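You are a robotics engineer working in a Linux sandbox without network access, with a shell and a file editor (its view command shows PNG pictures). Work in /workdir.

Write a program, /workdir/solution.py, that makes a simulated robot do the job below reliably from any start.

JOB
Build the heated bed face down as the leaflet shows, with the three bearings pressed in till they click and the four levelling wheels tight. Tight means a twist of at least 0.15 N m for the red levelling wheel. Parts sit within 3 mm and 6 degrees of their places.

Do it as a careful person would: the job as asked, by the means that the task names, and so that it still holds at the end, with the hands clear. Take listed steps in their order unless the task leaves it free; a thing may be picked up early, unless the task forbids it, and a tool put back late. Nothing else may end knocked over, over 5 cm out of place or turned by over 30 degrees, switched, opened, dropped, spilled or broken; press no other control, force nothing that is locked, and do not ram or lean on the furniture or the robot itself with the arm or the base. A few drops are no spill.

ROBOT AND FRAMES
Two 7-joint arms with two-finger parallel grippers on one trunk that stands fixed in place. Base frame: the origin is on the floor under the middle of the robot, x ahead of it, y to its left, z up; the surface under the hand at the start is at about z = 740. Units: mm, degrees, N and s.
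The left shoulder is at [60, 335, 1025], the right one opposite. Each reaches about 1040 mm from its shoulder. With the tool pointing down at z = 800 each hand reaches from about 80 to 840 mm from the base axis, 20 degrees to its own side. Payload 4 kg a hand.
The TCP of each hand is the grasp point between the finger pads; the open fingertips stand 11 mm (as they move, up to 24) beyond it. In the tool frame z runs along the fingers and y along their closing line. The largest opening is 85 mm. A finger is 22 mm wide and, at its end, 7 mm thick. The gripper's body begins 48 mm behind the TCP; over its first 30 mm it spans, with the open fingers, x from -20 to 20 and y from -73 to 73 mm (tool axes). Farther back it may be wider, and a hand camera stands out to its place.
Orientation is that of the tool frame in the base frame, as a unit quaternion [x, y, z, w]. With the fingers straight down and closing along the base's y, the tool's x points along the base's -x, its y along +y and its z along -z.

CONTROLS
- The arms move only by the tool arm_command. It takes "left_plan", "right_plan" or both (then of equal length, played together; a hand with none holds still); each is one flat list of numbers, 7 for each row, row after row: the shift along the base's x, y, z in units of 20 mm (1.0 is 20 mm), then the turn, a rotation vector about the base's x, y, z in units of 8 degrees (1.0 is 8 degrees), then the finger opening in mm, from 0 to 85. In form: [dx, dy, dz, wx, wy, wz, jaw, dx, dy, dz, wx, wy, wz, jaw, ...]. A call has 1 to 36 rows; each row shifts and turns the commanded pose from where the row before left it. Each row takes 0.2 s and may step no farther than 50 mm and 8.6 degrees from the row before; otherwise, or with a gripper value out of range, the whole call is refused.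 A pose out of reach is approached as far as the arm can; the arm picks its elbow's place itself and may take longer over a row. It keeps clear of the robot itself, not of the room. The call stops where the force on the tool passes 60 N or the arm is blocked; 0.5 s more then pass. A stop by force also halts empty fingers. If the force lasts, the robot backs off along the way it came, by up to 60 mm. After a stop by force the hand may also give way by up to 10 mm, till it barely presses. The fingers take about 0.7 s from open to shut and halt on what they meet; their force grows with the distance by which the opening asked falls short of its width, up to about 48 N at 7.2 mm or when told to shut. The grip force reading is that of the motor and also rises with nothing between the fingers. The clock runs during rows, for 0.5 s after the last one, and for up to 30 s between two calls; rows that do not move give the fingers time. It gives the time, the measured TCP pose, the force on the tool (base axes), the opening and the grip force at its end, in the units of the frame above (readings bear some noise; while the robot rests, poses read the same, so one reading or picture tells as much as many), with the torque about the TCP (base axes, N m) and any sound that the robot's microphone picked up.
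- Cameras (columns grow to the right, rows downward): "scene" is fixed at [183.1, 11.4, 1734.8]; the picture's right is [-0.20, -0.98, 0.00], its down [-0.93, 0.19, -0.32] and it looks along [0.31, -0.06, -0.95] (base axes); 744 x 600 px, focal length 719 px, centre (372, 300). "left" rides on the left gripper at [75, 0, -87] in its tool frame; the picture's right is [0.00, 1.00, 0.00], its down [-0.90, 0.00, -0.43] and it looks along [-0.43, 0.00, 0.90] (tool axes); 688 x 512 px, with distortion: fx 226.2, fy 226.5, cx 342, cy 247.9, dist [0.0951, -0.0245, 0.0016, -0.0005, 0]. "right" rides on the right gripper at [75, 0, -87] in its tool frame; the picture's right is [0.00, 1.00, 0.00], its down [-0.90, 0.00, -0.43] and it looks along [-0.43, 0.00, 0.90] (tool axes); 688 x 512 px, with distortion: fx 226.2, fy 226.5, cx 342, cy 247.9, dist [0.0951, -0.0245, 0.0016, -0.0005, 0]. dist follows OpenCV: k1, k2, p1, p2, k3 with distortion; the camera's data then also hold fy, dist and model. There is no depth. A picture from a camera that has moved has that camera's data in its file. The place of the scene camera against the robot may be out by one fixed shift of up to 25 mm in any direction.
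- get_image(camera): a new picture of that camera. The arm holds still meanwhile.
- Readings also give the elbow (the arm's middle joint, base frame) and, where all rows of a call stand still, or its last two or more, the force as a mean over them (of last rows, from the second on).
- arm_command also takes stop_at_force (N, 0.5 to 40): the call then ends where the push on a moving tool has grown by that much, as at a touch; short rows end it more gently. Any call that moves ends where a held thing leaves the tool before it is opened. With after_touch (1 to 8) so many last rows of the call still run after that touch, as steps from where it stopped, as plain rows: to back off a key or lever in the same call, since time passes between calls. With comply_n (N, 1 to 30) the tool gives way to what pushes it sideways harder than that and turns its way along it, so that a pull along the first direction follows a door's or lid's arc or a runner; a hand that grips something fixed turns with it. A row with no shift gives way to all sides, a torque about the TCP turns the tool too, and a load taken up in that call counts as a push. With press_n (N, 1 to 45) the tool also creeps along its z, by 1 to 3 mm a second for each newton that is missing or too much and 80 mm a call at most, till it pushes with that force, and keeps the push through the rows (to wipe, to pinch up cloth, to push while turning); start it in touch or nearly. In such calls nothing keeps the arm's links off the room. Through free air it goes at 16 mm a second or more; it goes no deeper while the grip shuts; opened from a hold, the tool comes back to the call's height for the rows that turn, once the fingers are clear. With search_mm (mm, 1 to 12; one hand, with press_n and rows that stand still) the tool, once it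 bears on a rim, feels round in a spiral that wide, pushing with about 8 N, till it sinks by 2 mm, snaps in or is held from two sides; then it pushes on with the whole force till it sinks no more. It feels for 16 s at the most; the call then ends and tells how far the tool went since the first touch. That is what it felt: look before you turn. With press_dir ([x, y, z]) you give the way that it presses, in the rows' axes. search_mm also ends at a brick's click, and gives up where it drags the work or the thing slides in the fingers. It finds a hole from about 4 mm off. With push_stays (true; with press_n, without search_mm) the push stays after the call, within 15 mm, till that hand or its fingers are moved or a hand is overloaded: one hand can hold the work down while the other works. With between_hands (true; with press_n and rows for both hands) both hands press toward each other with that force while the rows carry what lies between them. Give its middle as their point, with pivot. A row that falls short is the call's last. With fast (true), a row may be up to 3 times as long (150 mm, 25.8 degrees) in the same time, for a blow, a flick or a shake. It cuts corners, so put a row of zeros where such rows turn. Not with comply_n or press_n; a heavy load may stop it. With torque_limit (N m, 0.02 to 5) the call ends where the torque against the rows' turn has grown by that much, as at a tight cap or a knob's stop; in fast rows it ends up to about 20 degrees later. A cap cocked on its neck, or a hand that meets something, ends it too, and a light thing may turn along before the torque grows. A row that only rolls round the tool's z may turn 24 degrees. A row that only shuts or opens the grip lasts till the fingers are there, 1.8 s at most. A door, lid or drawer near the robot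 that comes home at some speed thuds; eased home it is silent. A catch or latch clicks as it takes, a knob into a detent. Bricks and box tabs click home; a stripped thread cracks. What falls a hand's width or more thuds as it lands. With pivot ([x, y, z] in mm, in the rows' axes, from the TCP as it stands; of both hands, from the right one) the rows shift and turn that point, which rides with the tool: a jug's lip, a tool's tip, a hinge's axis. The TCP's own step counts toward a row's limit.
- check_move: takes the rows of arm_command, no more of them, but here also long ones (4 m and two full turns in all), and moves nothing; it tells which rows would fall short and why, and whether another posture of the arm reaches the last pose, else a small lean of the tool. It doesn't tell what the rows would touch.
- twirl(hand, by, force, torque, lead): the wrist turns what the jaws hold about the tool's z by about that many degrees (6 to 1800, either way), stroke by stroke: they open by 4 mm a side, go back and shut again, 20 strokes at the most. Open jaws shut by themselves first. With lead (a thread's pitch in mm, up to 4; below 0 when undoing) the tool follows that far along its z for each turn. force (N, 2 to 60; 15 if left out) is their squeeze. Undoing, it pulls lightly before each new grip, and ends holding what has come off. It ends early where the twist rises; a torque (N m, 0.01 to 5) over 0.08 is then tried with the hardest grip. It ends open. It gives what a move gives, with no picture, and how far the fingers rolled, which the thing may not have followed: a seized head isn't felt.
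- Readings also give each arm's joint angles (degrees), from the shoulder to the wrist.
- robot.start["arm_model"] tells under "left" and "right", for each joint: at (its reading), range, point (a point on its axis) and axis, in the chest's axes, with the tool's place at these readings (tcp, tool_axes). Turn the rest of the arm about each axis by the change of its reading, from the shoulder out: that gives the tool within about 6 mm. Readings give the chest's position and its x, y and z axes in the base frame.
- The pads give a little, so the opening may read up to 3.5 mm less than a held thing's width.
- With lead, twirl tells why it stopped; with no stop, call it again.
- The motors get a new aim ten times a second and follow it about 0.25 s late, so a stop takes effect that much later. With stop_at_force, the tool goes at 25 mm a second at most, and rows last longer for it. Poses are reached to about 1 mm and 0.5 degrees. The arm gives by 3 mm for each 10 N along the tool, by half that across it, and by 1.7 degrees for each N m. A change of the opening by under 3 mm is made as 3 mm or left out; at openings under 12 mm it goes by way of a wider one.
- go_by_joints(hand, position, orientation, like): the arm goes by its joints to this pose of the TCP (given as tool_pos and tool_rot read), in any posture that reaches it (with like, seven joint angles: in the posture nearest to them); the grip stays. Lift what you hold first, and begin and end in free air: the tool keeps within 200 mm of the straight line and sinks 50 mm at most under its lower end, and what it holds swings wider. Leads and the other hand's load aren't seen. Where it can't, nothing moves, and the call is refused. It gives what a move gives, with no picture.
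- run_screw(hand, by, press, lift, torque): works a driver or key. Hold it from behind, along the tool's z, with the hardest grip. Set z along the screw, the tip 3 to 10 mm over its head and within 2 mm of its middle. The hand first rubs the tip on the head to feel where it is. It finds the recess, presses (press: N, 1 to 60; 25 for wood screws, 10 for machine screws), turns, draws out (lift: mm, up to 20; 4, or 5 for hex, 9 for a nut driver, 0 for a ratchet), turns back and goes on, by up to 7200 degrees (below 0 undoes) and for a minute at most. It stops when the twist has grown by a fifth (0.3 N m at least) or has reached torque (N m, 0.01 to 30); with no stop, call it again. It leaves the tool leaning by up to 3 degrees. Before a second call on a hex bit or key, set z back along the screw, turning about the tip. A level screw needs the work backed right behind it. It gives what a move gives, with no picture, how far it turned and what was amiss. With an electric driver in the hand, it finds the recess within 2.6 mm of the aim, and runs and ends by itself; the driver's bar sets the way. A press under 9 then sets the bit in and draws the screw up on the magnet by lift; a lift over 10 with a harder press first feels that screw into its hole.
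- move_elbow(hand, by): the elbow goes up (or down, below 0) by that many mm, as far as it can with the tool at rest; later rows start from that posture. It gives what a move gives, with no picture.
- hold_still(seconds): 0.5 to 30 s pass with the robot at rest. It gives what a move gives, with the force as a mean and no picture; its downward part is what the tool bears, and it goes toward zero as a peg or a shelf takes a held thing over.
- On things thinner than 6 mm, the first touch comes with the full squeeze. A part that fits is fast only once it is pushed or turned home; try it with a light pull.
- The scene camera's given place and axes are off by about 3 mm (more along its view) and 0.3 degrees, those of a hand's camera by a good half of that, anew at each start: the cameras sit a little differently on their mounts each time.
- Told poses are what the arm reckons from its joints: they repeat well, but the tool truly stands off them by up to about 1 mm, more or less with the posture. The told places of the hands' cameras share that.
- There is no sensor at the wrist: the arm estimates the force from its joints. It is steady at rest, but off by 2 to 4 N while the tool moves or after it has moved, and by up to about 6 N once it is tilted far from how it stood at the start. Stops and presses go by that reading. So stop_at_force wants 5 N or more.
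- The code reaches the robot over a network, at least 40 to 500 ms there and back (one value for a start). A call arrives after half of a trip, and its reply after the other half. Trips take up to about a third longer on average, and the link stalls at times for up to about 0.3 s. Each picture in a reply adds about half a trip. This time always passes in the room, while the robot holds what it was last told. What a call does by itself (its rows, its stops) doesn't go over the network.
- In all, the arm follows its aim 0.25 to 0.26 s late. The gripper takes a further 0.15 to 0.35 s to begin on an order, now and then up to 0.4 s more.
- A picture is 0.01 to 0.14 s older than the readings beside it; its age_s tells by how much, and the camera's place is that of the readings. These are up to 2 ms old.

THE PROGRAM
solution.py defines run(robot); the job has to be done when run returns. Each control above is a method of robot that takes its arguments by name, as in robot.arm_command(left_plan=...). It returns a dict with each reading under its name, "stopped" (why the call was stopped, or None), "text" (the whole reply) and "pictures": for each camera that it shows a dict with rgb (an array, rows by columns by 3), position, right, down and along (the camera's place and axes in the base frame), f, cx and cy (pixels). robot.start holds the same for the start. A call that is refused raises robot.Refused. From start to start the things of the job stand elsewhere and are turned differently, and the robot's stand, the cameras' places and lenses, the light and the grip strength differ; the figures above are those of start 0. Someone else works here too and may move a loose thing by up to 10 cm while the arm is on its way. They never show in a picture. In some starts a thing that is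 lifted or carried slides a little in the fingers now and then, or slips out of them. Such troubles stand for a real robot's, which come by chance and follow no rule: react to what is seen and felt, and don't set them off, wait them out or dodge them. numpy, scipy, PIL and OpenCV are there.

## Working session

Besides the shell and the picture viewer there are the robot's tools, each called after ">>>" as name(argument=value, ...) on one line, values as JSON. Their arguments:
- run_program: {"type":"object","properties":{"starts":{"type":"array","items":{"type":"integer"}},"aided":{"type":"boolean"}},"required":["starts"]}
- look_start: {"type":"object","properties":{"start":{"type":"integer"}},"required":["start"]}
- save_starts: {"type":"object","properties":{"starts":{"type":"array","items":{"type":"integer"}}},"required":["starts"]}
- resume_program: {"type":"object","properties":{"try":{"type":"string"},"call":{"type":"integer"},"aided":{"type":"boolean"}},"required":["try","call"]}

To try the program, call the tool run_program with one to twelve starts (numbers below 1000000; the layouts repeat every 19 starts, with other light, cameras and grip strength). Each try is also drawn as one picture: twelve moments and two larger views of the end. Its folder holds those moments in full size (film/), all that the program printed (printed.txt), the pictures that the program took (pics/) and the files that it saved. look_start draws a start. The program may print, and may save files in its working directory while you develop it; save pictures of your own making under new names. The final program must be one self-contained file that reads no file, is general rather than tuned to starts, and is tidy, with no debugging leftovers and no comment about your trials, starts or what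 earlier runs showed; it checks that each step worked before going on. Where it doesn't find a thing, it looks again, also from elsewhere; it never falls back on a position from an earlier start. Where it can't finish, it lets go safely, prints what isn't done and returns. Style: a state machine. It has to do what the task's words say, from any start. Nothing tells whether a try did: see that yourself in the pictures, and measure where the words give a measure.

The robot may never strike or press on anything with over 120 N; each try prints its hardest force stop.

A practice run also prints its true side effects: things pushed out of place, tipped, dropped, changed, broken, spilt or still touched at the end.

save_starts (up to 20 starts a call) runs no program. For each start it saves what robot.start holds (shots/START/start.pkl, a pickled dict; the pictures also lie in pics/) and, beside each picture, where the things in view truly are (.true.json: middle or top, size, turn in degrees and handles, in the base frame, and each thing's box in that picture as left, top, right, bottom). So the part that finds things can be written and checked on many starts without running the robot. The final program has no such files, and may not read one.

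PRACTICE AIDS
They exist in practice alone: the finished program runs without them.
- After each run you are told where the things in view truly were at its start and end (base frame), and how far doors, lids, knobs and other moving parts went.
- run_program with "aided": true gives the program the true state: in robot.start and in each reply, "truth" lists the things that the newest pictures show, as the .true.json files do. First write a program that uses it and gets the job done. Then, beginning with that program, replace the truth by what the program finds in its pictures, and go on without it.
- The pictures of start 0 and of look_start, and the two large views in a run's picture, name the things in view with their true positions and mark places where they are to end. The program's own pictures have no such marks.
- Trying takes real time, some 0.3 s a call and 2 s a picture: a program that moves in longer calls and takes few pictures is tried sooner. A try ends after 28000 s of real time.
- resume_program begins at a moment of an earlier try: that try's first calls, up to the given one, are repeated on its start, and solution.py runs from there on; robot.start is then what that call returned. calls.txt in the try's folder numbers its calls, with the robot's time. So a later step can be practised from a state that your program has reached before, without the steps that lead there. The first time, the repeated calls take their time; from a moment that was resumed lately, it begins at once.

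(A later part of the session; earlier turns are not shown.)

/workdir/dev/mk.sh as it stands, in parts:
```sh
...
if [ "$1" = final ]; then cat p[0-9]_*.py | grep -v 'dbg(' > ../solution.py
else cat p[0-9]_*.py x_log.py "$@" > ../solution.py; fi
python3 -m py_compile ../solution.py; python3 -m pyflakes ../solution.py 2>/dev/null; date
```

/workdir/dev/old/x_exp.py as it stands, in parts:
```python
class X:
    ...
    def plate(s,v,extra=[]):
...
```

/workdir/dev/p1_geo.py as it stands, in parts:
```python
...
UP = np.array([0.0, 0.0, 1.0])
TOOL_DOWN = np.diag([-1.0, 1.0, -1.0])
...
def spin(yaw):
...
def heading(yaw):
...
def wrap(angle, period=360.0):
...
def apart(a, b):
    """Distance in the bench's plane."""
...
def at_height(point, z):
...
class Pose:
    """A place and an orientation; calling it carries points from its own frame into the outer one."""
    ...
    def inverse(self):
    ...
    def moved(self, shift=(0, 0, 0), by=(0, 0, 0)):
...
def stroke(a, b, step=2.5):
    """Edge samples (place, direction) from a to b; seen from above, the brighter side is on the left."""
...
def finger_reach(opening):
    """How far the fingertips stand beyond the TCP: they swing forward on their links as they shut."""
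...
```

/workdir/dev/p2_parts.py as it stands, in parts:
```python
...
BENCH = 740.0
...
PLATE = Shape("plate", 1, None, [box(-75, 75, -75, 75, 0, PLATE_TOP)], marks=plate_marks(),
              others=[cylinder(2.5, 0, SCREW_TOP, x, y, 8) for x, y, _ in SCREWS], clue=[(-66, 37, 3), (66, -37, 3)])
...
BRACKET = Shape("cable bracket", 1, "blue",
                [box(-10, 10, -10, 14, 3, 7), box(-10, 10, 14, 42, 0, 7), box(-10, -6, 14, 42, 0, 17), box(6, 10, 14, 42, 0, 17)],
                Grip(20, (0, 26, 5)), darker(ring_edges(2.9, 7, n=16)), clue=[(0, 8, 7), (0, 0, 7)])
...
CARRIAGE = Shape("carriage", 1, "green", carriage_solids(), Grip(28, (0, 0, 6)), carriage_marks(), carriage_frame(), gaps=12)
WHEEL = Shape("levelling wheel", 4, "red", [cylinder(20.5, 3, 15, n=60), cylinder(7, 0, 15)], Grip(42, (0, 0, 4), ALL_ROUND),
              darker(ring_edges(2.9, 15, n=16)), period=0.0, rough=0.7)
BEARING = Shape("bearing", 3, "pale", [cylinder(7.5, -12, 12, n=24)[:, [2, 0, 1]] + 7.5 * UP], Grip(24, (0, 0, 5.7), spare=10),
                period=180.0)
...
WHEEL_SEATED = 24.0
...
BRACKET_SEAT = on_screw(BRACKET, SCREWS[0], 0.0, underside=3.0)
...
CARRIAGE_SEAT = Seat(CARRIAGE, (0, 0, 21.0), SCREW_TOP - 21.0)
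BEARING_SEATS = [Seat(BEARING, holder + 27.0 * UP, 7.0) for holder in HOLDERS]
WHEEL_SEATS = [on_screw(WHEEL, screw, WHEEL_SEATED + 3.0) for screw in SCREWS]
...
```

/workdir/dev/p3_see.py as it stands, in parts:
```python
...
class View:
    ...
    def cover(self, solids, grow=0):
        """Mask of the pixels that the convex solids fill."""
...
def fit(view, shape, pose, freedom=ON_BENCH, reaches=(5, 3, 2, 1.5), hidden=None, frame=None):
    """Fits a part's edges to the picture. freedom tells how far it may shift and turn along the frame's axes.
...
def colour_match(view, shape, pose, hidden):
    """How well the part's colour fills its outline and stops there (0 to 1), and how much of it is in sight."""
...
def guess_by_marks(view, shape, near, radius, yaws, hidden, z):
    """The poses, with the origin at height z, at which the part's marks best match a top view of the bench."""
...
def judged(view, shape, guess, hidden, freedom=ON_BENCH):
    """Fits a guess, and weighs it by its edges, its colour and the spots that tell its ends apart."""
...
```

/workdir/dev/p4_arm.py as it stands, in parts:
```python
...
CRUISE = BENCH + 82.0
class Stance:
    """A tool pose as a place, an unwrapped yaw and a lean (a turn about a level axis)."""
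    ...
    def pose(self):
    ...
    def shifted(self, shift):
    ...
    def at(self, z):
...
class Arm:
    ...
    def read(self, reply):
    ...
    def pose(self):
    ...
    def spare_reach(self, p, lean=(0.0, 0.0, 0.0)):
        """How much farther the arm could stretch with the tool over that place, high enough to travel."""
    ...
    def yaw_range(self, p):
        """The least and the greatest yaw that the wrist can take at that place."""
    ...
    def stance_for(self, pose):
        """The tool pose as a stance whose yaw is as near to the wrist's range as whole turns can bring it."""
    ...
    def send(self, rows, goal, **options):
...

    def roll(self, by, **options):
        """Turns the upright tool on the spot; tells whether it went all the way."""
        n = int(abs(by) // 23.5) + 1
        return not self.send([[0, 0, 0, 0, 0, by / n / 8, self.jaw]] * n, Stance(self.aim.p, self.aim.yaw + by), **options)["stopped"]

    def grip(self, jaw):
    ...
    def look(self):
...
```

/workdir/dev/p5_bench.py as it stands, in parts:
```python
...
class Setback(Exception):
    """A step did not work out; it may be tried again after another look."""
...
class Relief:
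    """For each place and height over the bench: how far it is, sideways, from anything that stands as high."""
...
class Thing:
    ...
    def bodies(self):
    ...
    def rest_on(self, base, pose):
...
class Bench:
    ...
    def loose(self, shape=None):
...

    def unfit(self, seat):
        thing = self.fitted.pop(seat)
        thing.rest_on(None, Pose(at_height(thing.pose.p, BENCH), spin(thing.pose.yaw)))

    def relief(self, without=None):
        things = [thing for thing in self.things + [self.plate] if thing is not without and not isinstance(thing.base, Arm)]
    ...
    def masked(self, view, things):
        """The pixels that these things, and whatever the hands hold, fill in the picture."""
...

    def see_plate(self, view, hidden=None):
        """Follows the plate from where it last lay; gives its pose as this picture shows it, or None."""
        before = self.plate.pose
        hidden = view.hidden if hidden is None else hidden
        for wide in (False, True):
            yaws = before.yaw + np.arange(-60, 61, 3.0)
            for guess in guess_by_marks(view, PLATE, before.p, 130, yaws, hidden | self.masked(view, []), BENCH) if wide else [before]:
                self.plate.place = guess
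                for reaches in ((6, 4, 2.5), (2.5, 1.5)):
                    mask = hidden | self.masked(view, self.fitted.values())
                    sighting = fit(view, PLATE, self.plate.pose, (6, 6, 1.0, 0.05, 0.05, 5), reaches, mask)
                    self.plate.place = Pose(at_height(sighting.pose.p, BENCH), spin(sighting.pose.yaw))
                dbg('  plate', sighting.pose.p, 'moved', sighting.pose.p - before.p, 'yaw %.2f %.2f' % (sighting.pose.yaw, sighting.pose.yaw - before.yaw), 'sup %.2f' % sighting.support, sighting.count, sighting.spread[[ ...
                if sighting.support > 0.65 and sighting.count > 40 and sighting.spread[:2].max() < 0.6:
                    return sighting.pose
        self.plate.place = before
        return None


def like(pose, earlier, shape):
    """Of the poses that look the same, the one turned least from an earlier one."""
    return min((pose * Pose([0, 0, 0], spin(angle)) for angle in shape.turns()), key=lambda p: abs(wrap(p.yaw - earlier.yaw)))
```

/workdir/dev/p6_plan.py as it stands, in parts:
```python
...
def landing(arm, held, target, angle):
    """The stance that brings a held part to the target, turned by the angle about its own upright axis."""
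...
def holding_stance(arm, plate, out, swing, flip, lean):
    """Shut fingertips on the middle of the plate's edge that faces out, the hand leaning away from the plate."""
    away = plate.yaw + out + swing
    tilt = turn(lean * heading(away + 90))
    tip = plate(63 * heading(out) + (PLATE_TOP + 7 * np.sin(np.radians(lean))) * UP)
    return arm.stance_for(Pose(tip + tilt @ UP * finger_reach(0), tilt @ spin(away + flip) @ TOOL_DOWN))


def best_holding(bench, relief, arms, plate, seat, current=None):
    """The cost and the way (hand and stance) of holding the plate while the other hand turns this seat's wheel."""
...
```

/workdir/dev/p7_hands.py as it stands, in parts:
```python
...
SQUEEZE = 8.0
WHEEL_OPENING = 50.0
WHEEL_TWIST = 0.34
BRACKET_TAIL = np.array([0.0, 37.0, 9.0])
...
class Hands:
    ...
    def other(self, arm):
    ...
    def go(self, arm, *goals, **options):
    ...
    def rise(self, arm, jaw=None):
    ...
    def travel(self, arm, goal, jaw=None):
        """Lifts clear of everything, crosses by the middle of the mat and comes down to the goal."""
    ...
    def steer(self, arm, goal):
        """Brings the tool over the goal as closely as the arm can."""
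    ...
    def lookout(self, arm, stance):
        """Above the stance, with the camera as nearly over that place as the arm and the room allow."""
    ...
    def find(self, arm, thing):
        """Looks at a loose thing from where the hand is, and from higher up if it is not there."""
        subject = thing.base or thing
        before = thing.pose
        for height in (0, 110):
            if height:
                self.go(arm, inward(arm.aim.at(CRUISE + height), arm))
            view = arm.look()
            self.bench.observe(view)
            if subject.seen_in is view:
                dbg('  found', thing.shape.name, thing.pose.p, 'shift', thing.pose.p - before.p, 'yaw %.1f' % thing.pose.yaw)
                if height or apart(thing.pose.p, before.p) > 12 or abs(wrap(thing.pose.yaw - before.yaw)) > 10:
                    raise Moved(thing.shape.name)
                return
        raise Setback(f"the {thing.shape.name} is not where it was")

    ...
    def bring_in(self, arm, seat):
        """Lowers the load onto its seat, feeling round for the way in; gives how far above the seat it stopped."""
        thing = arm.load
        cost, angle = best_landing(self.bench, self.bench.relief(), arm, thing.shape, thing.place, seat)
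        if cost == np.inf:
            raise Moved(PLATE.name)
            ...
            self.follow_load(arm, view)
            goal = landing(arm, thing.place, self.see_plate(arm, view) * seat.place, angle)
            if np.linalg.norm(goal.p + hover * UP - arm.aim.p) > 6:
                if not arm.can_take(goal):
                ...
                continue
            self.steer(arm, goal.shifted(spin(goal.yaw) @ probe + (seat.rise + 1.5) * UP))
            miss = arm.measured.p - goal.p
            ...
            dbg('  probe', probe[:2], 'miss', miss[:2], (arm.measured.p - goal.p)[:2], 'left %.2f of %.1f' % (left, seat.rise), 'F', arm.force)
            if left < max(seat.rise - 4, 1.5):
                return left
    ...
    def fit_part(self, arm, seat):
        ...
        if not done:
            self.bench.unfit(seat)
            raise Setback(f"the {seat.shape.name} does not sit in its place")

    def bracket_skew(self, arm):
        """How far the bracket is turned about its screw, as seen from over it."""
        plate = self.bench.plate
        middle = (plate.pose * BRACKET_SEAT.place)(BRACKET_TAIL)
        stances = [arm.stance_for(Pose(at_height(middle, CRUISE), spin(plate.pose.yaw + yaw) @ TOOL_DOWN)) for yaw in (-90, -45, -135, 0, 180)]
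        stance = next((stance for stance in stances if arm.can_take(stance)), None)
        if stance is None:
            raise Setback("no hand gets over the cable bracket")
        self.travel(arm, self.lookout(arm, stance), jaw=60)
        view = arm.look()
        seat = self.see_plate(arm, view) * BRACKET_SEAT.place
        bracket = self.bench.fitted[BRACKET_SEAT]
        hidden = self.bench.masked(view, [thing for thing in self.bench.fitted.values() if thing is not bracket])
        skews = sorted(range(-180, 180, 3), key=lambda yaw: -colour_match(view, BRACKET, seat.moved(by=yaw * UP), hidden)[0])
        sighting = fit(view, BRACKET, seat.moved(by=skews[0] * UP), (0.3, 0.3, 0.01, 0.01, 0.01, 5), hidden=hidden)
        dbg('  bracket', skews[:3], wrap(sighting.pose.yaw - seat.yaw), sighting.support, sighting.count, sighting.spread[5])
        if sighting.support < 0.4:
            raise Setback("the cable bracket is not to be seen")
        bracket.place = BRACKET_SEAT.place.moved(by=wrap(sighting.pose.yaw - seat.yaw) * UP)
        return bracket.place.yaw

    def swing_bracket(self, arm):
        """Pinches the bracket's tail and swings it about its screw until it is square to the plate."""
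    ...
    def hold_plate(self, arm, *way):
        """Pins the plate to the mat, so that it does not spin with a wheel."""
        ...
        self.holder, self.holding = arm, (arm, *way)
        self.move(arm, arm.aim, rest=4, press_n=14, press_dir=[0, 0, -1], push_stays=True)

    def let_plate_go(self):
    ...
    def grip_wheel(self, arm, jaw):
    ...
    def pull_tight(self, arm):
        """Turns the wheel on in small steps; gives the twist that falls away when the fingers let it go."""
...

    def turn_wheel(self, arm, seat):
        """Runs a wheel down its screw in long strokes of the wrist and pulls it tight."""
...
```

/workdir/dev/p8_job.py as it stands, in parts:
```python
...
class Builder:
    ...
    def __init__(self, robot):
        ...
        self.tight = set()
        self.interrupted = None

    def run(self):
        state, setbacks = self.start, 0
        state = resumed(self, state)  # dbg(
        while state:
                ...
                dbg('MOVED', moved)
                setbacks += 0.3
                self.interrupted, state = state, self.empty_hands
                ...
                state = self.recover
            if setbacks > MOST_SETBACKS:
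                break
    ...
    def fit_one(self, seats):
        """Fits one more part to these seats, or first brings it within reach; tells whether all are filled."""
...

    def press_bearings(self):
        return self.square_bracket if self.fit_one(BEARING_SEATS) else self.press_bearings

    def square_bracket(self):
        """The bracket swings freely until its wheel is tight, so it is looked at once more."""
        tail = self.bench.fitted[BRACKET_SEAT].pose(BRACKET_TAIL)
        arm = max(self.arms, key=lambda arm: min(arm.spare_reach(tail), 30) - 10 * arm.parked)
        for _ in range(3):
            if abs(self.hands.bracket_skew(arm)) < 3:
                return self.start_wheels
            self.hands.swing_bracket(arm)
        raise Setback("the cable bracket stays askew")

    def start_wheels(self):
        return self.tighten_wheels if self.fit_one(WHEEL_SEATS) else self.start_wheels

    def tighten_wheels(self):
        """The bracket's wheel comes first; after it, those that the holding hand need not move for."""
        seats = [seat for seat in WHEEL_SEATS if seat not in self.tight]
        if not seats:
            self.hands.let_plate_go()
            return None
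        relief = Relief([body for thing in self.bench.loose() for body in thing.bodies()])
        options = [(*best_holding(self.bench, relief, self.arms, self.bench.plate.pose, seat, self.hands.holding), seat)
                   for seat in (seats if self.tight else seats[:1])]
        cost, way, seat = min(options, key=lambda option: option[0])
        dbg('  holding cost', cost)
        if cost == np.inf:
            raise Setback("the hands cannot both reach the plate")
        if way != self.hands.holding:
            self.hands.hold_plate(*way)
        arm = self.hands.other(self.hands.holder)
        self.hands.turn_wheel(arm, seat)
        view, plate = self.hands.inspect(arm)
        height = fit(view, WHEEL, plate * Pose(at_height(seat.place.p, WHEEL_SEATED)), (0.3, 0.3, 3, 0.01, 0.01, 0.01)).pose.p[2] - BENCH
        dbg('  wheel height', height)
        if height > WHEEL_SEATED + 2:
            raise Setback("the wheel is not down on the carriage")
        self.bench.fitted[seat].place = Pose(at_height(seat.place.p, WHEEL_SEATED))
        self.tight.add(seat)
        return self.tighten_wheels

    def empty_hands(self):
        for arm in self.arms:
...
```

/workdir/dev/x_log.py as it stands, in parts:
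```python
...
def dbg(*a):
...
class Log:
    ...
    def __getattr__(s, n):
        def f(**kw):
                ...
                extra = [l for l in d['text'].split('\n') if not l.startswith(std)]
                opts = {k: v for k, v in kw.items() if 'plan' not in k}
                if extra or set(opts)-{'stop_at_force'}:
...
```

```bash
cd /workdir/dev; python3 - <<'EOF'
s=open('p4_arm.py').read()
s=s.replace('''    def roll(self, by, **options):
        """Turns the upright tool on the spot; tells whether it went all the way."""
        n = int(abs(by) // 23.5) + 1
        return not self.send([[0, 0, 0, 0, 0, by / n / 8, self.jaw]] * n, Stance(self.aim.p, self.aim.yaw + by), **options)["stopped"]
''','''    def roll(self, by, lead=0.0, **options):
        """Turns the upright tool, following a thread of that lead; tells whether it went all the way."""
        n, climb = int(abs(by) // 23.5) + 1, lead * by / 360
        rows = [[0, 0, climb / n / 20, 0, 0, by / n / 8, self.jaw]] * n
        return not self.send(rows, Stance(self.aim.p + climb * UP, self.aim.yaw + by), **options)["stopped"]
''')
open('p4_arm.py','w').write(s)

s=open('p5_bench.py').read()
a=s.index('    def see_plate('); b=s.index('def like(')
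s=s[:a]+'''    def fit_plate(self, view, guess, hidden):
        """Fits the plate's print and edges, leaving out what the parts on it would hide."""
        for reaches in ((6, 4, 2.5), (2.5, 1.5)):
            on_it = [guess(thing.place(body)) for thing in self.things if thing.base is self.plate for body in thing.shape.bodies]
            sighting = fit(view, PLATE, guess, (6, 6, 1.0, 0.05, 0.05, 5), reaches, hidden | view.cover(on_it, 2))
            guess = Pose(at_height(sighting.pose.p, BENCH), spin(sighting.pose.yaw))
        dbg('  plate', sighting.pose.p, 'moved', sighting.pose.p - self.plate.pose.p, 'yaw %.2f %.2f' % (sighting.pose.yaw, sighting.pose.yaw - self.plate.pose.yaw), 'sup %.2f' % sighting.support, sighting.count, sighting.spread[[0, 1, 2, 5]])
        return sighting

    def see_plate(self, view, hidden=None):
        """Follows the plate from where it last lay; gives its pose as this picture shows it, or None."""
        before = self.plate.pose
        hidden = self.masked(view, []) | (view.hidden if hidden is None else hidden)
        sighting = self.fit_plate(view, before, hidden)
        if sighting.support < 0.7:
            guesses = guess_by_marks(view, PLATE, before.p, 130, before.yaw + np.arange(-60, 61, 3.0), hidden, BENCH)
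            sighting = max((self.fit_plate(view, guess, hidden) for guess in guesses), key=lambda s: s.support ** 3 * s.count)
            if sighting.support < 0.88 or sighting.count < 90:
                return None
        if sighting.count < 40 or sighting.spread[:2].max() > 0.6:
            return None
        self.plate.place = Pose(at_height(sighting.pose.p, BENCH), spin(sighting.pose.yaw))
        return sighting.pose

    def see_seat(self, view, plate, seat):
        """Where a part has to go. The holders are the carriage's, which has a little play on the screws."""
        if seat.shape is not BEARING:
            return plate * seat.place
        hidden = self.masked(view, [thing for thing in self.things if thing.shape is BEARING])
        sighting = fit(view, CARRIAGE, plate * CARRIAGE_SEAT.place, (0.6, 0.6, 0.2, 0.01, 0.01, 0.4), (2.5, 1.5), hidden)
        dbg('  carriage', (plate.inverse() * sighting.pose).p, wrap(sighting.pose.yaw - plate.yaw), sighting.support, sighting.count)
        return sighting.pose * CARRIAGE_SEAT.place.inverse() * seat.place


'''+s[b:]
s=s.replace('''    def unfit(self, seat):
        thing = self.fitted.pop(seat)
        thing.rest_on(None, Pose(at_height(thing.pose.p, BENCH), spin(thing.pose.yaw)))

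''','')
open('p5_bench.py','w').write(s)

s=open('p6_plan.py').read()
s=s.replace("tip = plate(63 * heading(out)","tip = plate((60.5 + abs(swing) / 10) * heading(out)")
open('p6_plan.py','w').write(s)

s=open('p7_hands.py').read()
s=s.replace('''            goal = landing(arm, thing.place, self.see_plate(arm, view) * seat.place, angle)
''','''            goal = landing(arm, thing.place, self.bench.see_seat(view, self.see_plate(arm, view), seat), angle)
''')
s=s.replace("            self.steer(arm, goal.shifted(spin(goal.yaw) @ probe +","            self.steer(arm, goal.shifted(spin(goal.yaw + 90 * (seat.shape is BEARING)) @ probe +")
s=s.replace("            if left < max(seat.rise - 4, 1.5):","            if left < max(seat.rise - 6, 1.7):")
s=s.replace("            self.bench.unfit(seat)\n","            del self.bench.fitted[seat]\n")
s=s.replace('''        subject = thing.base or thing
        before = thing.pose
''','''        subject, before = thing.base or thing, thing.pose
        if subject is self.bench.plate:
            self.see_plate(arm, arm.look())
            return
''')
a=s.index('    def bracket_skew'); b=s.index('    def swing_bracket')
s=s[:a]+'''    def bracket_skew(self, arm):
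        """How far the bracket is turned about its screw, seen with the camera over its tail."""
        seat = self.bench.plate.pose * BRACKET_SEAT.place
        stance = arm.stance_for(Pose(at_height(seat.p, CRUISE), spin(seat.yaw - 90) @ TOOL_DOWN))
        low, high = arm.yaw_range(stance.p)
        self.travel(arm, Stance(stance.p, np.clip(stance.yaw, low + 8, high - 8)), jaw=70)
        view = arm.look()
        seat = self.see_plate(arm, view) * BRACKET_SEAT.place
        bracket = self.bench.fitted[BRACKET_SEAT]
        hidden = self.bench.masked(view, [thing for thing in self.bench.fitted.values() if thing is not bracket])
        skew = max(range(-30, 121, 3), key=lambda yaw: colour_match(view, BRACKET, seat.moved(by=yaw * UP), hidden)[0])
        sighting = fit(view, BRACKET, seat.moved(by=skew * UP), (0.5, 0.5, 0.3, 0.01, 0.01, 5), hidden=hidden)
        dbg('  bracket', skew, wrap(sighting.pose.yaw - seat.yaw), (seat.inverse() * sighting.pose).p, sighting.support, sighting.count, sighting.spread[5], [t['yaw'] for t in self.robot.truth or [] if 'plate' in t['name'] or 'bracket' in t['name']])
        if sighting.support < 0.4:
            raise Setback("the cable bracket is not to be seen")
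        bracket.place = BRACKET_SEAT.place.moved(by=wrap(sighting.pose.yaw - seat.yaw) * UP)
        return bracket.place.yaw

'''+s[b:]
s=s.replace("press_n=14,","press_n=11,")
a=s.index('    def turn_wheel')
s=s[:a]+'''    def reach_round_wheel(self, arm, seat):
        """Brings the open fingers round a wheel, with the wrist wound back for a full stroke."""
        wheel = self.bench.fitted[seat]
        yaw = arm.yaw_range(wheel.pose.p)[1] - 8
        self.travel(arm, self.lookout(arm, Stance(wheel.pose.p, yaw)), jaw=WHEEL_OPENING)
        view = arm.look()
        sighting = judged(view, WHEEL, wheel.pose, view.hidden)
        dbg('TURN', seat.place.p, arm.name, sighting.pose.p - wheel.pose.p, sighting.merit)
        if sighting.merit < 0.5 or apart(sighting.pose.p, wheel.pose.p) > 8:
            raise Setback("the wheel is not where it was")
        top = Stance(at_height(sighting.pose.p, BENCH + 33 + finger_reach(WHEEL.grip.width)), yaw)
        self.go(arm, top.at(CRUISE))
        self.steer(arm, top.shifted(14 * UP))
        self.go(arm, top, step=3, stop_at_force=8)
        return top

    def tighten_wheel(self, arm, seat):
        """Runs a wheel down its screw in long strokes of the wrist and pulls it tight."""
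        top = self.reach_round_wheel(arm, seat)
        for _ in range(9):
            self.grip_wheel(arm, WHEEL.grip.width - 5)
            free = arm.roll(-STROKE, lead=1.5, torque_limit=0.3)
            dbg('  stroke', round(top.yaw - arm.measured.yaw), arm.force, arm.twist)
            arm.grip(WHEEL_OPENING)
            arm.roll(top.yaw - arm.aim.yaw)
            self.steer(arm, top)
            if not free and self.pull_tight(arm) > 0.78 * WHEEL_TWIST:
                self.bench.fitted[seat].place = Pose(at_height(seat.place.p, WHEEL_SEATED))
                return
        raise Setback("the wheel does not come tight")

    def loosen_wheel(self, arm, seat):
        self.reach_round_wheel(arm, seat)
        arm.roll(-150)
        self.grip_wheel(arm, WHEEL.grip.width - SQUEEZE)
        arm.roll(150)
        arm.grip(WHEEL_OPENING)
        self.rise(arm)
'''
s=s.replace("WHEEL_TWIST = 0.34","WHEEL_TWIST = 0.36\nSTROKE = 319.0")
open('p7_hands.py','w').write(s)

s=open('p8_job.py').read()
a=s.index('    def press_bearings'); b=s.index('    def empty_hands')
s=s[:a]+'''    def press_bearings(self):
        return self.start_wheels if self.fit_one(BEARING_SEATS) else self.press_bearings

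    def start_wheels(self):
        return self.clamp_bracket if self.fit_one(WHEEL_SEATS) else self.start_wheels

    def pin_plate(self, seats):
        """Has one hand hold the plate; gives the other hand and the one of these seats that it is to work on."""
        relief = Relief([body for thing in self.bench.loose() for body in thing.bodies()])
        options = [(*best_holding(self.bench, relief, self.arms, self.bench.plate.pose, seat, self.hands.holding), seat) for seat in seats]
        cost, way, seat = min(options, key=lambda option: option[0])
        dbg('  holding cost', cost)
        if cost == np.inf:
            raise Setback("the hands cannot both reach the plate")
        if way != self.hands.holding:
            self.hands.hold_plate(*way)
        return self.hands.other(self.hands.holder), seat

    def clamp_bracket(self):
        """The bracket swings freely until its wheel is tight, so that wheel comes first, and a look at the bracket."""
        arm, seat = self.pin_plate(WHEEL_SEATS[:1])
        if seat not in self.tight:
            self.hands.tighten_wheel(arm, seat)
            self.tight.add(seat)
        if abs(self.hands.bracket_skew(arm)) < 3.2:
            return self.tighten_wheels
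        self.tight.remove(seat)
        self.hands.loosen_wheel(arm, seat)
        return self.square_bracket

    def square_bracket(self):
        tail = self.bench.fitted[BRACKET_SEAT].pose(BRACKET_TAIL)
        arm = max(self.arms, key=lambda arm: min(arm.spare_reach(tail), 30) - 20 * (arm is self.hands.holder))
        if arm is self.hands.holder:
            self.hands.let_plate_go()
        self.setbacks += 1
        for _ in range(3):
            if abs(self.hands.bracket_skew(arm)) < 2:
                break
            self.hands.swing_bracket(arm)
        return self.clamp_bracket

    def tighten_wheels(self):
        seats = [seat for seat in WHEEL_SEATS if seat not in self.tight]
        if not seats:
            return None
        arm, seat = self.pin_plate(seats)
        self.hands.tighten_wheel(arm, seat)
        self.tight.add(seat)
        return self.tighten_wheels

'''+s[b:]
s=s.replace("        state, setbacks = self.start, 0\n","        state = self.start\n").replace("                setbacks += ","                self.setbacks += ").replace("            if setbacks > MOST","            if self.setbacks > MOST").replace("        self.interrupted = None\n","        self.interrupted, self.setbacks = None, 0\n")
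open('p8_job.py','w').write(s)

s=open('x_log.py').read()
s=s.replace("opts = {k: v for k, v in kw.items() if 'plan' not in k}","opts = {k: v for k, v in kw.items() if 'plan' not in k and k != 'press_dir'}")
open('x_log.py','w').write(s)
EOF
grep -n "def take_stock" -A32 p5_bench.py | grep -n -i "loose\|base"; bash mk.sh
```

```text
2:115-        """Finds the plate and all loose parts in the pictures; gives the names of what is missing."""
11:124-        for shape in LOOSE_SHAPES:
12:125-            things = self.loose(shape)
29:142-        """Brings the loose things near the camera up to date; one may have been moved since it was last seen."""
32:145-        for thing in self.loose():
33:146-            if thing.base is None and apart(thing.pose.p, view.camera.p) < 240:
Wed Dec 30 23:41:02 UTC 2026
```

```bash
cd /workdir; ls; ls dev; wc -l dev/p*.py solution.py; cat dev/mk.sh; ls runs | tail -20
```

```text
__pycache__
dev
pics
runs
shots
solution.py
start0
tmp
lay.py
lib.py
mk.sh
old
p0_head.py
p1_geo.py
p2_parts.py
p3_see.py
p4_arm.py
p5_bench.py
p6_plan.py
p7_hands.py
p8_job.py
slides.py
t2.py
t3.py
t4.py
t5.py
t6.py
t7.py
tr.py
x1.py
x_log.py
    12 dev/p0_head.py
   135 dev/p1_geo.py
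   117 dev/p2_parts.py
   396 dev/p3_see.py
   134 dev/p4_arm.py
   196 dev/p5_bench.py
   157 dev/p6_plan.py
   447 dev/p7_hands.py
   202 dev/p8_job.py
  1854 solution.py
  3650 total
#!/bin/bash
# mk.sh [extra files]: debug build.  mk.sh final: clean build.
cd /workdir/dev
if [ "$1" = final ]; then cat p[0-9]_*.py | grep -v 'dbg(' > ../solution.py
else cat p[0-9]_*.py x_log.py "$@" > ../solution.py; fi
python3 -m py_compile ../solution.py; python3 -m pyflakes ../solution.py 2>/dev/null; date
014_start27
014_start28
015_start29
015_start30
015_start31
015_start32
015_start33
015_start34
015_start35
015_start36
015_start37
016_start0
016_start17
016_start5
016_start9
017_start17
018_start1
018_start2
018_start3
018_start9
```

```bash
cd /workdir/dev; cat p0_head.py p1_geo.py p2_parts.py
```

```text
"""Builds the heated bed of the leaflet: cork pads, cable bracket, spacers, carriage, bearings, wheels.

Lengths are in mm, angles in degrees, places in the robot's base frame.
"""
import functools
import itertools

import cv2
import numpy as np
from scipy import fft, ndimage
from scipy.optimize import least_squares
from scipy.spatial.transform import Rotation


# ---------------------------------------------------------------- geometry

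UP = np.array([0.0, 0.0, 1.0])
TOOL_DOWN = np.diag([-1.0, 1.0, -1.0])
CAMERA_AT = np.array([75.0, 0.0, -87.7])
CAMERA_AXES = Rotation.from_euler("y", 25.5, degrees=True).as_matrix()[[1, 0, 2]] * [[1], [-1], [1]]


def turn(vector):
    return Rotation.from_rotvec(np.array(vector, float), degrees=True).as_matrix()


def turn_vector(matrix):
    return Rotation.from_matrix(matrix).as_rotvec(degrees=True)


def spin(yaw):
    return turn([0.0, 0.0, yaw])


def heading(yaw):
    return np.array([np.cos(np.radians(yaw)), np.sin(np.radians(yaw)), 0.0])


def bearing_of(vector):
    return float(np.degrees(np.arctan2(vector[1], vector[0])))


def wrap(angle, period=360.0):
    return (angle + period / 2) % period - period / 2


def unit(vectors):
    return vectors / np.maximum(np.linalg.norm(vectors, axis=-1, keepdims=True), 1e-9)


def apart(a, b):
    """Distance in the bench's plane."""
    return float(np.hypot(a[0] - b[0], a[1] - b[1]))


def at_height(point, z):
    return np.array([point[0], point[1], z], float)


class Pose:
    """A place and an orientation; calling it carries points from its own frame into the outer one."""

    def __init__(self, p, R=None):
        self.p = np.array(p, float)
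        self.R = np.eye(3) if R is None else R

    def __call__(self, points):
        return np.asarray(points, float) @ self.R.T + self.p

    def __mul__(self, other):
        return Pose(self(other.p), self.R @ other.R)

    def inverse(self):
        return Pose(-self.p @ self.R, self.R.T)

    def moved(self, shift=(0, 0, 0), by=(0, 0, 0)):
        return Pose(self.p + shift, turn(by) @ self.R)

    @property
    def yaw(self):
        return bearing_of(self.R[:, 0])

    @property
    def tilt(self):
        return float(np.degrees(np.arccos(np.clip(self.R[2, 2], -1, 1))))


def box(x0, x1, y0, y1, z0, z1):
    return np.array(list(itertools.product((x0, x1), (y0, y1), (z0, z1))), float)


def circle(radius, z, x=0.0, y=0.0, n=36):
    a = np.arange(n) * 2 * np.pi / n
    return np.c_[x + radius * np.cos(a), y + radius * np.sin(a), np.full(n, float(z))]


def cylinder(radius, z0, z1, x=0.0, y=0.0, n=36):
    return np.vstack([circle(radius, z0, x, y, n), circle(radius, z1, x, y, n)])


def stroke(a, b, step=2.5):
    """Edge samples (place, direction) from a to b; seen from above, the brighter side is on the left."""
    a, b = np.array(a, float), np.array(b, float)
    n = max(2, int(np.linalg.norm(b - a) / step))
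    return np.c_[a + np.outer((np.arange(n) + 0.5) / n, b - a), np.tile(unit(b - a), (n, 1))]


def frame_edges(x0, x1, y0, y1, z, inset=2.0, sides="SENW"):
    """Edge samples of a rectangle that is brighter inside."""
    lines = {"S": ((x0 + inset, y0, z), (x1 - inset, y0, z)), "E": ((x1, y0 + inset, z), (x1, y1 - inset, z)),
             "N": ((x1 - inset, y1, z), (x0 + inset, y1, z)), "W": ((x0, y1 - inset, z), (x0, y0 + inset, z))}
    return np.vstack([stroke(*lines[side]) for side in sides])


def ring_edges(radius, z, x=0.0, y=0.0, n=24):
    """Edge samples of a circle that is brighter inside."""
    points = circle(radius, z, x, y, n)
    return np.c_[points, np.cross(UP, unit(points - [x, y, z]))]


def darker(edges):
    return edges * [1, 1, 1, -1, -1, -1]


def finger_reach(opening):
    """How far the fingertips stand beyond the TCP: they swing forward on their links as they shut."""
    return float(np.sqrt(57.5 ** 2 - (opening / 2 - 5.6) ** 2)) - 33.6


def gripper_solids(opening):
    """Convex pieces of the gripper in the tool frame."""
    tip, half = finger_reach(opening), opening / 2
    solids = [box(-18, 18, -38, 38, -80, -50)]
    for side in (1, -1):
        pad = box(-11, 11, half, half + 7, tip - 38, tip)
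        back = np.vstack([box(-8, 8, half + 6, half + 13, tip - 7, tip - 7), box(-8, 8, half + 6, half + 15, tip - 38, tip - 38)])
        heel = np.vstack([box(-14, 14, half + 3, half + 26, tip - 36, tip - 36), box(-19, 19, half - 2, half + 32, tip - 52, tip - 44)])
        links = np.vstack([box(-19, 19, half - 2, half + 32, tip - 52, tip - 44), box(-19, 19, 3, 72, -80, -75)])
        solids += [piece * [1, side, 1] for piece in (pad, back, heel, links)]
    return solids


@functools.lru_cache(maxsize=None)
def gripper_points(opening):
    """Points all over the gripper and its camera, in the tool frame."""
    solids = gripper_solids(opening) + [box(20, 100, -25, 25, -125, -68)]
    return np.vstack([a + np.outer([0, 0.25, 0.5, 0.75, 1], b - a) for solid in solids for a, b in itertools.combinations(solid, 2)])


# ---------------------------------------------------------------- the parts

class Grip:
    """Where a part is taken: its width there, the fingertips' place, and the tool's yaws in the part's frame."""

    def __init__(self, width, tip, turns=(90, -90), spare=14.0):
        self.width, self.tip, self.turns, self.opening = width, np.array(tip, float), turns, width + spare


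class Shape:
    """A kind of part, in its own frame, with the origin at its underside.

    solids: its convex pieces of one colour; others: the rest of it; marks: edges between light and dark on
    its upper faces; period: the turn after which it looks the same; rough: how ragged its outline is; gaps:
    how many pixels may lie between its patches of colour; clue: a light and a dark spot that tell its ends apart.
    """

    def __init__(self, name, count, colour, solids, grip=None, marks=None, others=(), period=360.0, rough=0.0, gaps=1,
                 clue=None):
        self.name, self.count, self.colour, self.solids, self.grip = name, count, colour, solids, grip
        self.marks = np.zeros((0, 6)) if marks is None else marks
        self.bodies = solids + list(others)
        self.period, self.rough, self.gaps, self.clue = period, rough, gaps, clue
        self.low, self.high = np.vstack(solids).min(0), np.vstack(solids).max(0)
        self.height = self.high[2]
        self.radius = float(np.linalg.norm(np.vstack(self.bodies)[:, :2], axis=1).max())

    def middle(self, pose):
        return pose((self.low + self.high) / 2)

    def turns(self):
        """The turns about its upright axis that leave it as it was."""
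        return np.arange(0, 360, self.period or 15.0)


BENCH = 740.0
BENCH_AREA = np.array([[315.0, -540.0], [920.0, 540.0]])
PLATE_TOP = 3.0
SCREW_TOP = 38.0
SCREWS = [np.array([x, y, 0.0]) for x, y in ((-62, 62), (62, 62), (62, -62), (-62, -62))]
HOLDERS = [np.array([x, y, 0.0]) for x, y in ((-23, 26), (23, 26), (0, -26))]


def on_bench(point):
    return bool(np.all((point[:2] > BENCH_AREA[0]) & (point[:2] < BENCH_AREA[1])))


def plate_marks():
    marks = [darker(frame_edges(-72.8, 72.8, -72.8, 72.8, 3.1, inset=5))]
    marks += [frame_edges(x - 1.05, x + 1.05, -34, 34, 5.6, sides="EW") for x in (-53.5, -6.5, 6.5, 53.5)]
    marks += [frame_edges(x - 14, x + 14, y - 1.05, y + 1.05, 5.6, sides="NS") for x in (-30, 30) for y in (-50.5, 50.5)]
    return np.vstack(marks)


def carriage_solids():
    solids = [box(-14, 14, -6, 6, 3, 22)]
    for x, y, _ in HOLDERS:
        solids += [box(x - 15, x + 15, y - 10.5, y + 10.5, 3, 8), box(x - 11, x + 11, y - 10.5, y + 10.5, 3, 16)]
    return solids


def carriage_marks():
    eye = ring_edges(9.8, 3, 62, 62, 28)
    corner = np.vstack([stroke((42, 1, 3), (42, 26, 3)), stroke((43, 28.7, 3), (61.3, 51, 3)), eye[eye[:, 0] + eye[:, 1] > 116],
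                        stroke((51.2, 60.7, 3), (29, 41, 3)), darker(ring_edges(3.3, 3, 62, 62, 16))])
    half = np.vstack([corner, darker(corner * [-1, 1, 1, -1, 1, 1])])
    return np.vstack([half, half * [-1, -1, 1, -1, -1, 1]])


def carriage_frame():
    arms = [np.vstack([cylinder(9.8, 0, 3, x, y, 12), cylinder(9.5, 0, 3, x * 0.55, y * 0.52, 12)]) for x, y, _ in SCREWS]
    return [box(-42, 42, -41, 41, 0, 3)] + arms


ALL_ROUND = tuple(range(0, 360, 15))
PLATE = Shape("plate", 1, None, [box(-75, 75, -75, 75, 0, PLATE_TOP)], marks=plate_marks(),
              others=[cylinder(2.5, 0, SCREW_TOP, x, y, 8) for x, y, _ in SCREWS], clue=[(-66, 37, 3), (66, -37, 3)])
PAD = Shape("cork pad", 2, "cork", [box(-21, 21, -48, 48, 0, 10)], Grip(42, (0, 0, 3.5)), period=180.0, gaps=2)
BRACKET = Shape("cable bracket", 1, "blue",
                [box(-10, 10, -10, 14, 3, 7), box(-10, 10, 14, 42, 0, 7), box(-10, -6, 14, 42, 0, 17), box(6, 10, 14, 42, 0, 17)],
                Grip(20, (0, 26, 5)), darker(ring_edges(2.9, 7, n=16)), clue=[(0, 8, 7), (0, 0, 7)])
LONG_SPACER = Shape("long spacer", 3, "orange", [cylinder(7.9, 0, 18)], Grip(16, (0, 0, 6), ALL_ROUND),
                    darker(ring_edges(3.1, 18)), period=0.0)
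SHORT_SPACER = Shape("short spacer", 1, "grey", [cylinder(7.9, 0, 14)], Grip(16, (0, 0, 4), ALL_ROUND),
                     darker(ring_edges(3.1, 14)), period=0.0)
CARRIAGE = Shape("carriage", 1, "green", carriage_solids(), Grip(28, (0, 0, 6)), carriage_marks(), carriage_frame(), gaps=12)
WHEEL = Shape("levelling wheel", 4, "red", [cylinder(20.5, 3, 15, n=60), cylinder(7, 0, 15)], Grip(42, (0, 0, 4), ALL_ROUND),
              darker(ring_edges(2.9, 15, n=16)), period=0.0, rough=0.7)
BEARING = Shape("bearing", 3, "pale", [cylinder(7.5, -12, 12, n=24)[:, [2, 0, 1]] + 7.5 * UP], Grip(24, (0, 0, 5.7), spare=10),
                period=180.0)
TRAY = Shape("bearing tray", 1, "pale", [box(-73, 73, -20, 20, 0, 9)], marks=frame_edges(-73, 73, -20, 20, 9), period=180.0)

LOOSE_SHAPES = (TRAY, CARRIAGE, PAD, BRACKET, LONG_SPACER, SHORT_SPACER, WHEEL)
TRAY_POCKETS = [Pose([x, 0, 4.5]) for x in (-50, 0, 50)]
WHEEL_SEATED = 24.0


class Seat:
    """Where a part belongs on the plate, and how far above that it first meets what it goes on or into."""

    def __init__(self, shape, place, rise):
        self.shape, self.place, self.rise = shape, Pose(place), rise


def on_screw(shape, screw, z, underside=0.0):
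    return Seat(shape, screw + z * UP, SCREW_TOP - z - underside)


PAD_SEATS = [Seat(PAD, (x, 0, PLATE_TOP), 2.6) for x in (-30, 30)]
BRACKET_SEAT = on_screw(BRACKET, SCREWS[0], 0.0, underside=3.0)
SPACER_SEATS = [on_screw(LONG_SPACER, screw, PLATE_TOP) for screw in SCREWS[1:]] + [on_screw(SHORT_SPACER, SCREWS[0], 7.0)]
CARRIAGE_SEAT = Seat(CARRIAGE, (0, 0, 21.0), SCREW_TOP - 21.0)
BEARING_SEATS = [Seat(BEARING, holder + 27.0 * UP, 7.0) for holder in HOLDERS]
WHEEL_SEATS = [on_screw(WHEEL, screw, WHEEL_SEATED + 3.0) for screw in SCREWS]
SEATS = PAD_SEATS + [BRACKET_SEAT] + SPACER_SEATS + [CARRIAGE_SEAT] + BEARING_SEATS + WHEEL_SEATS
```

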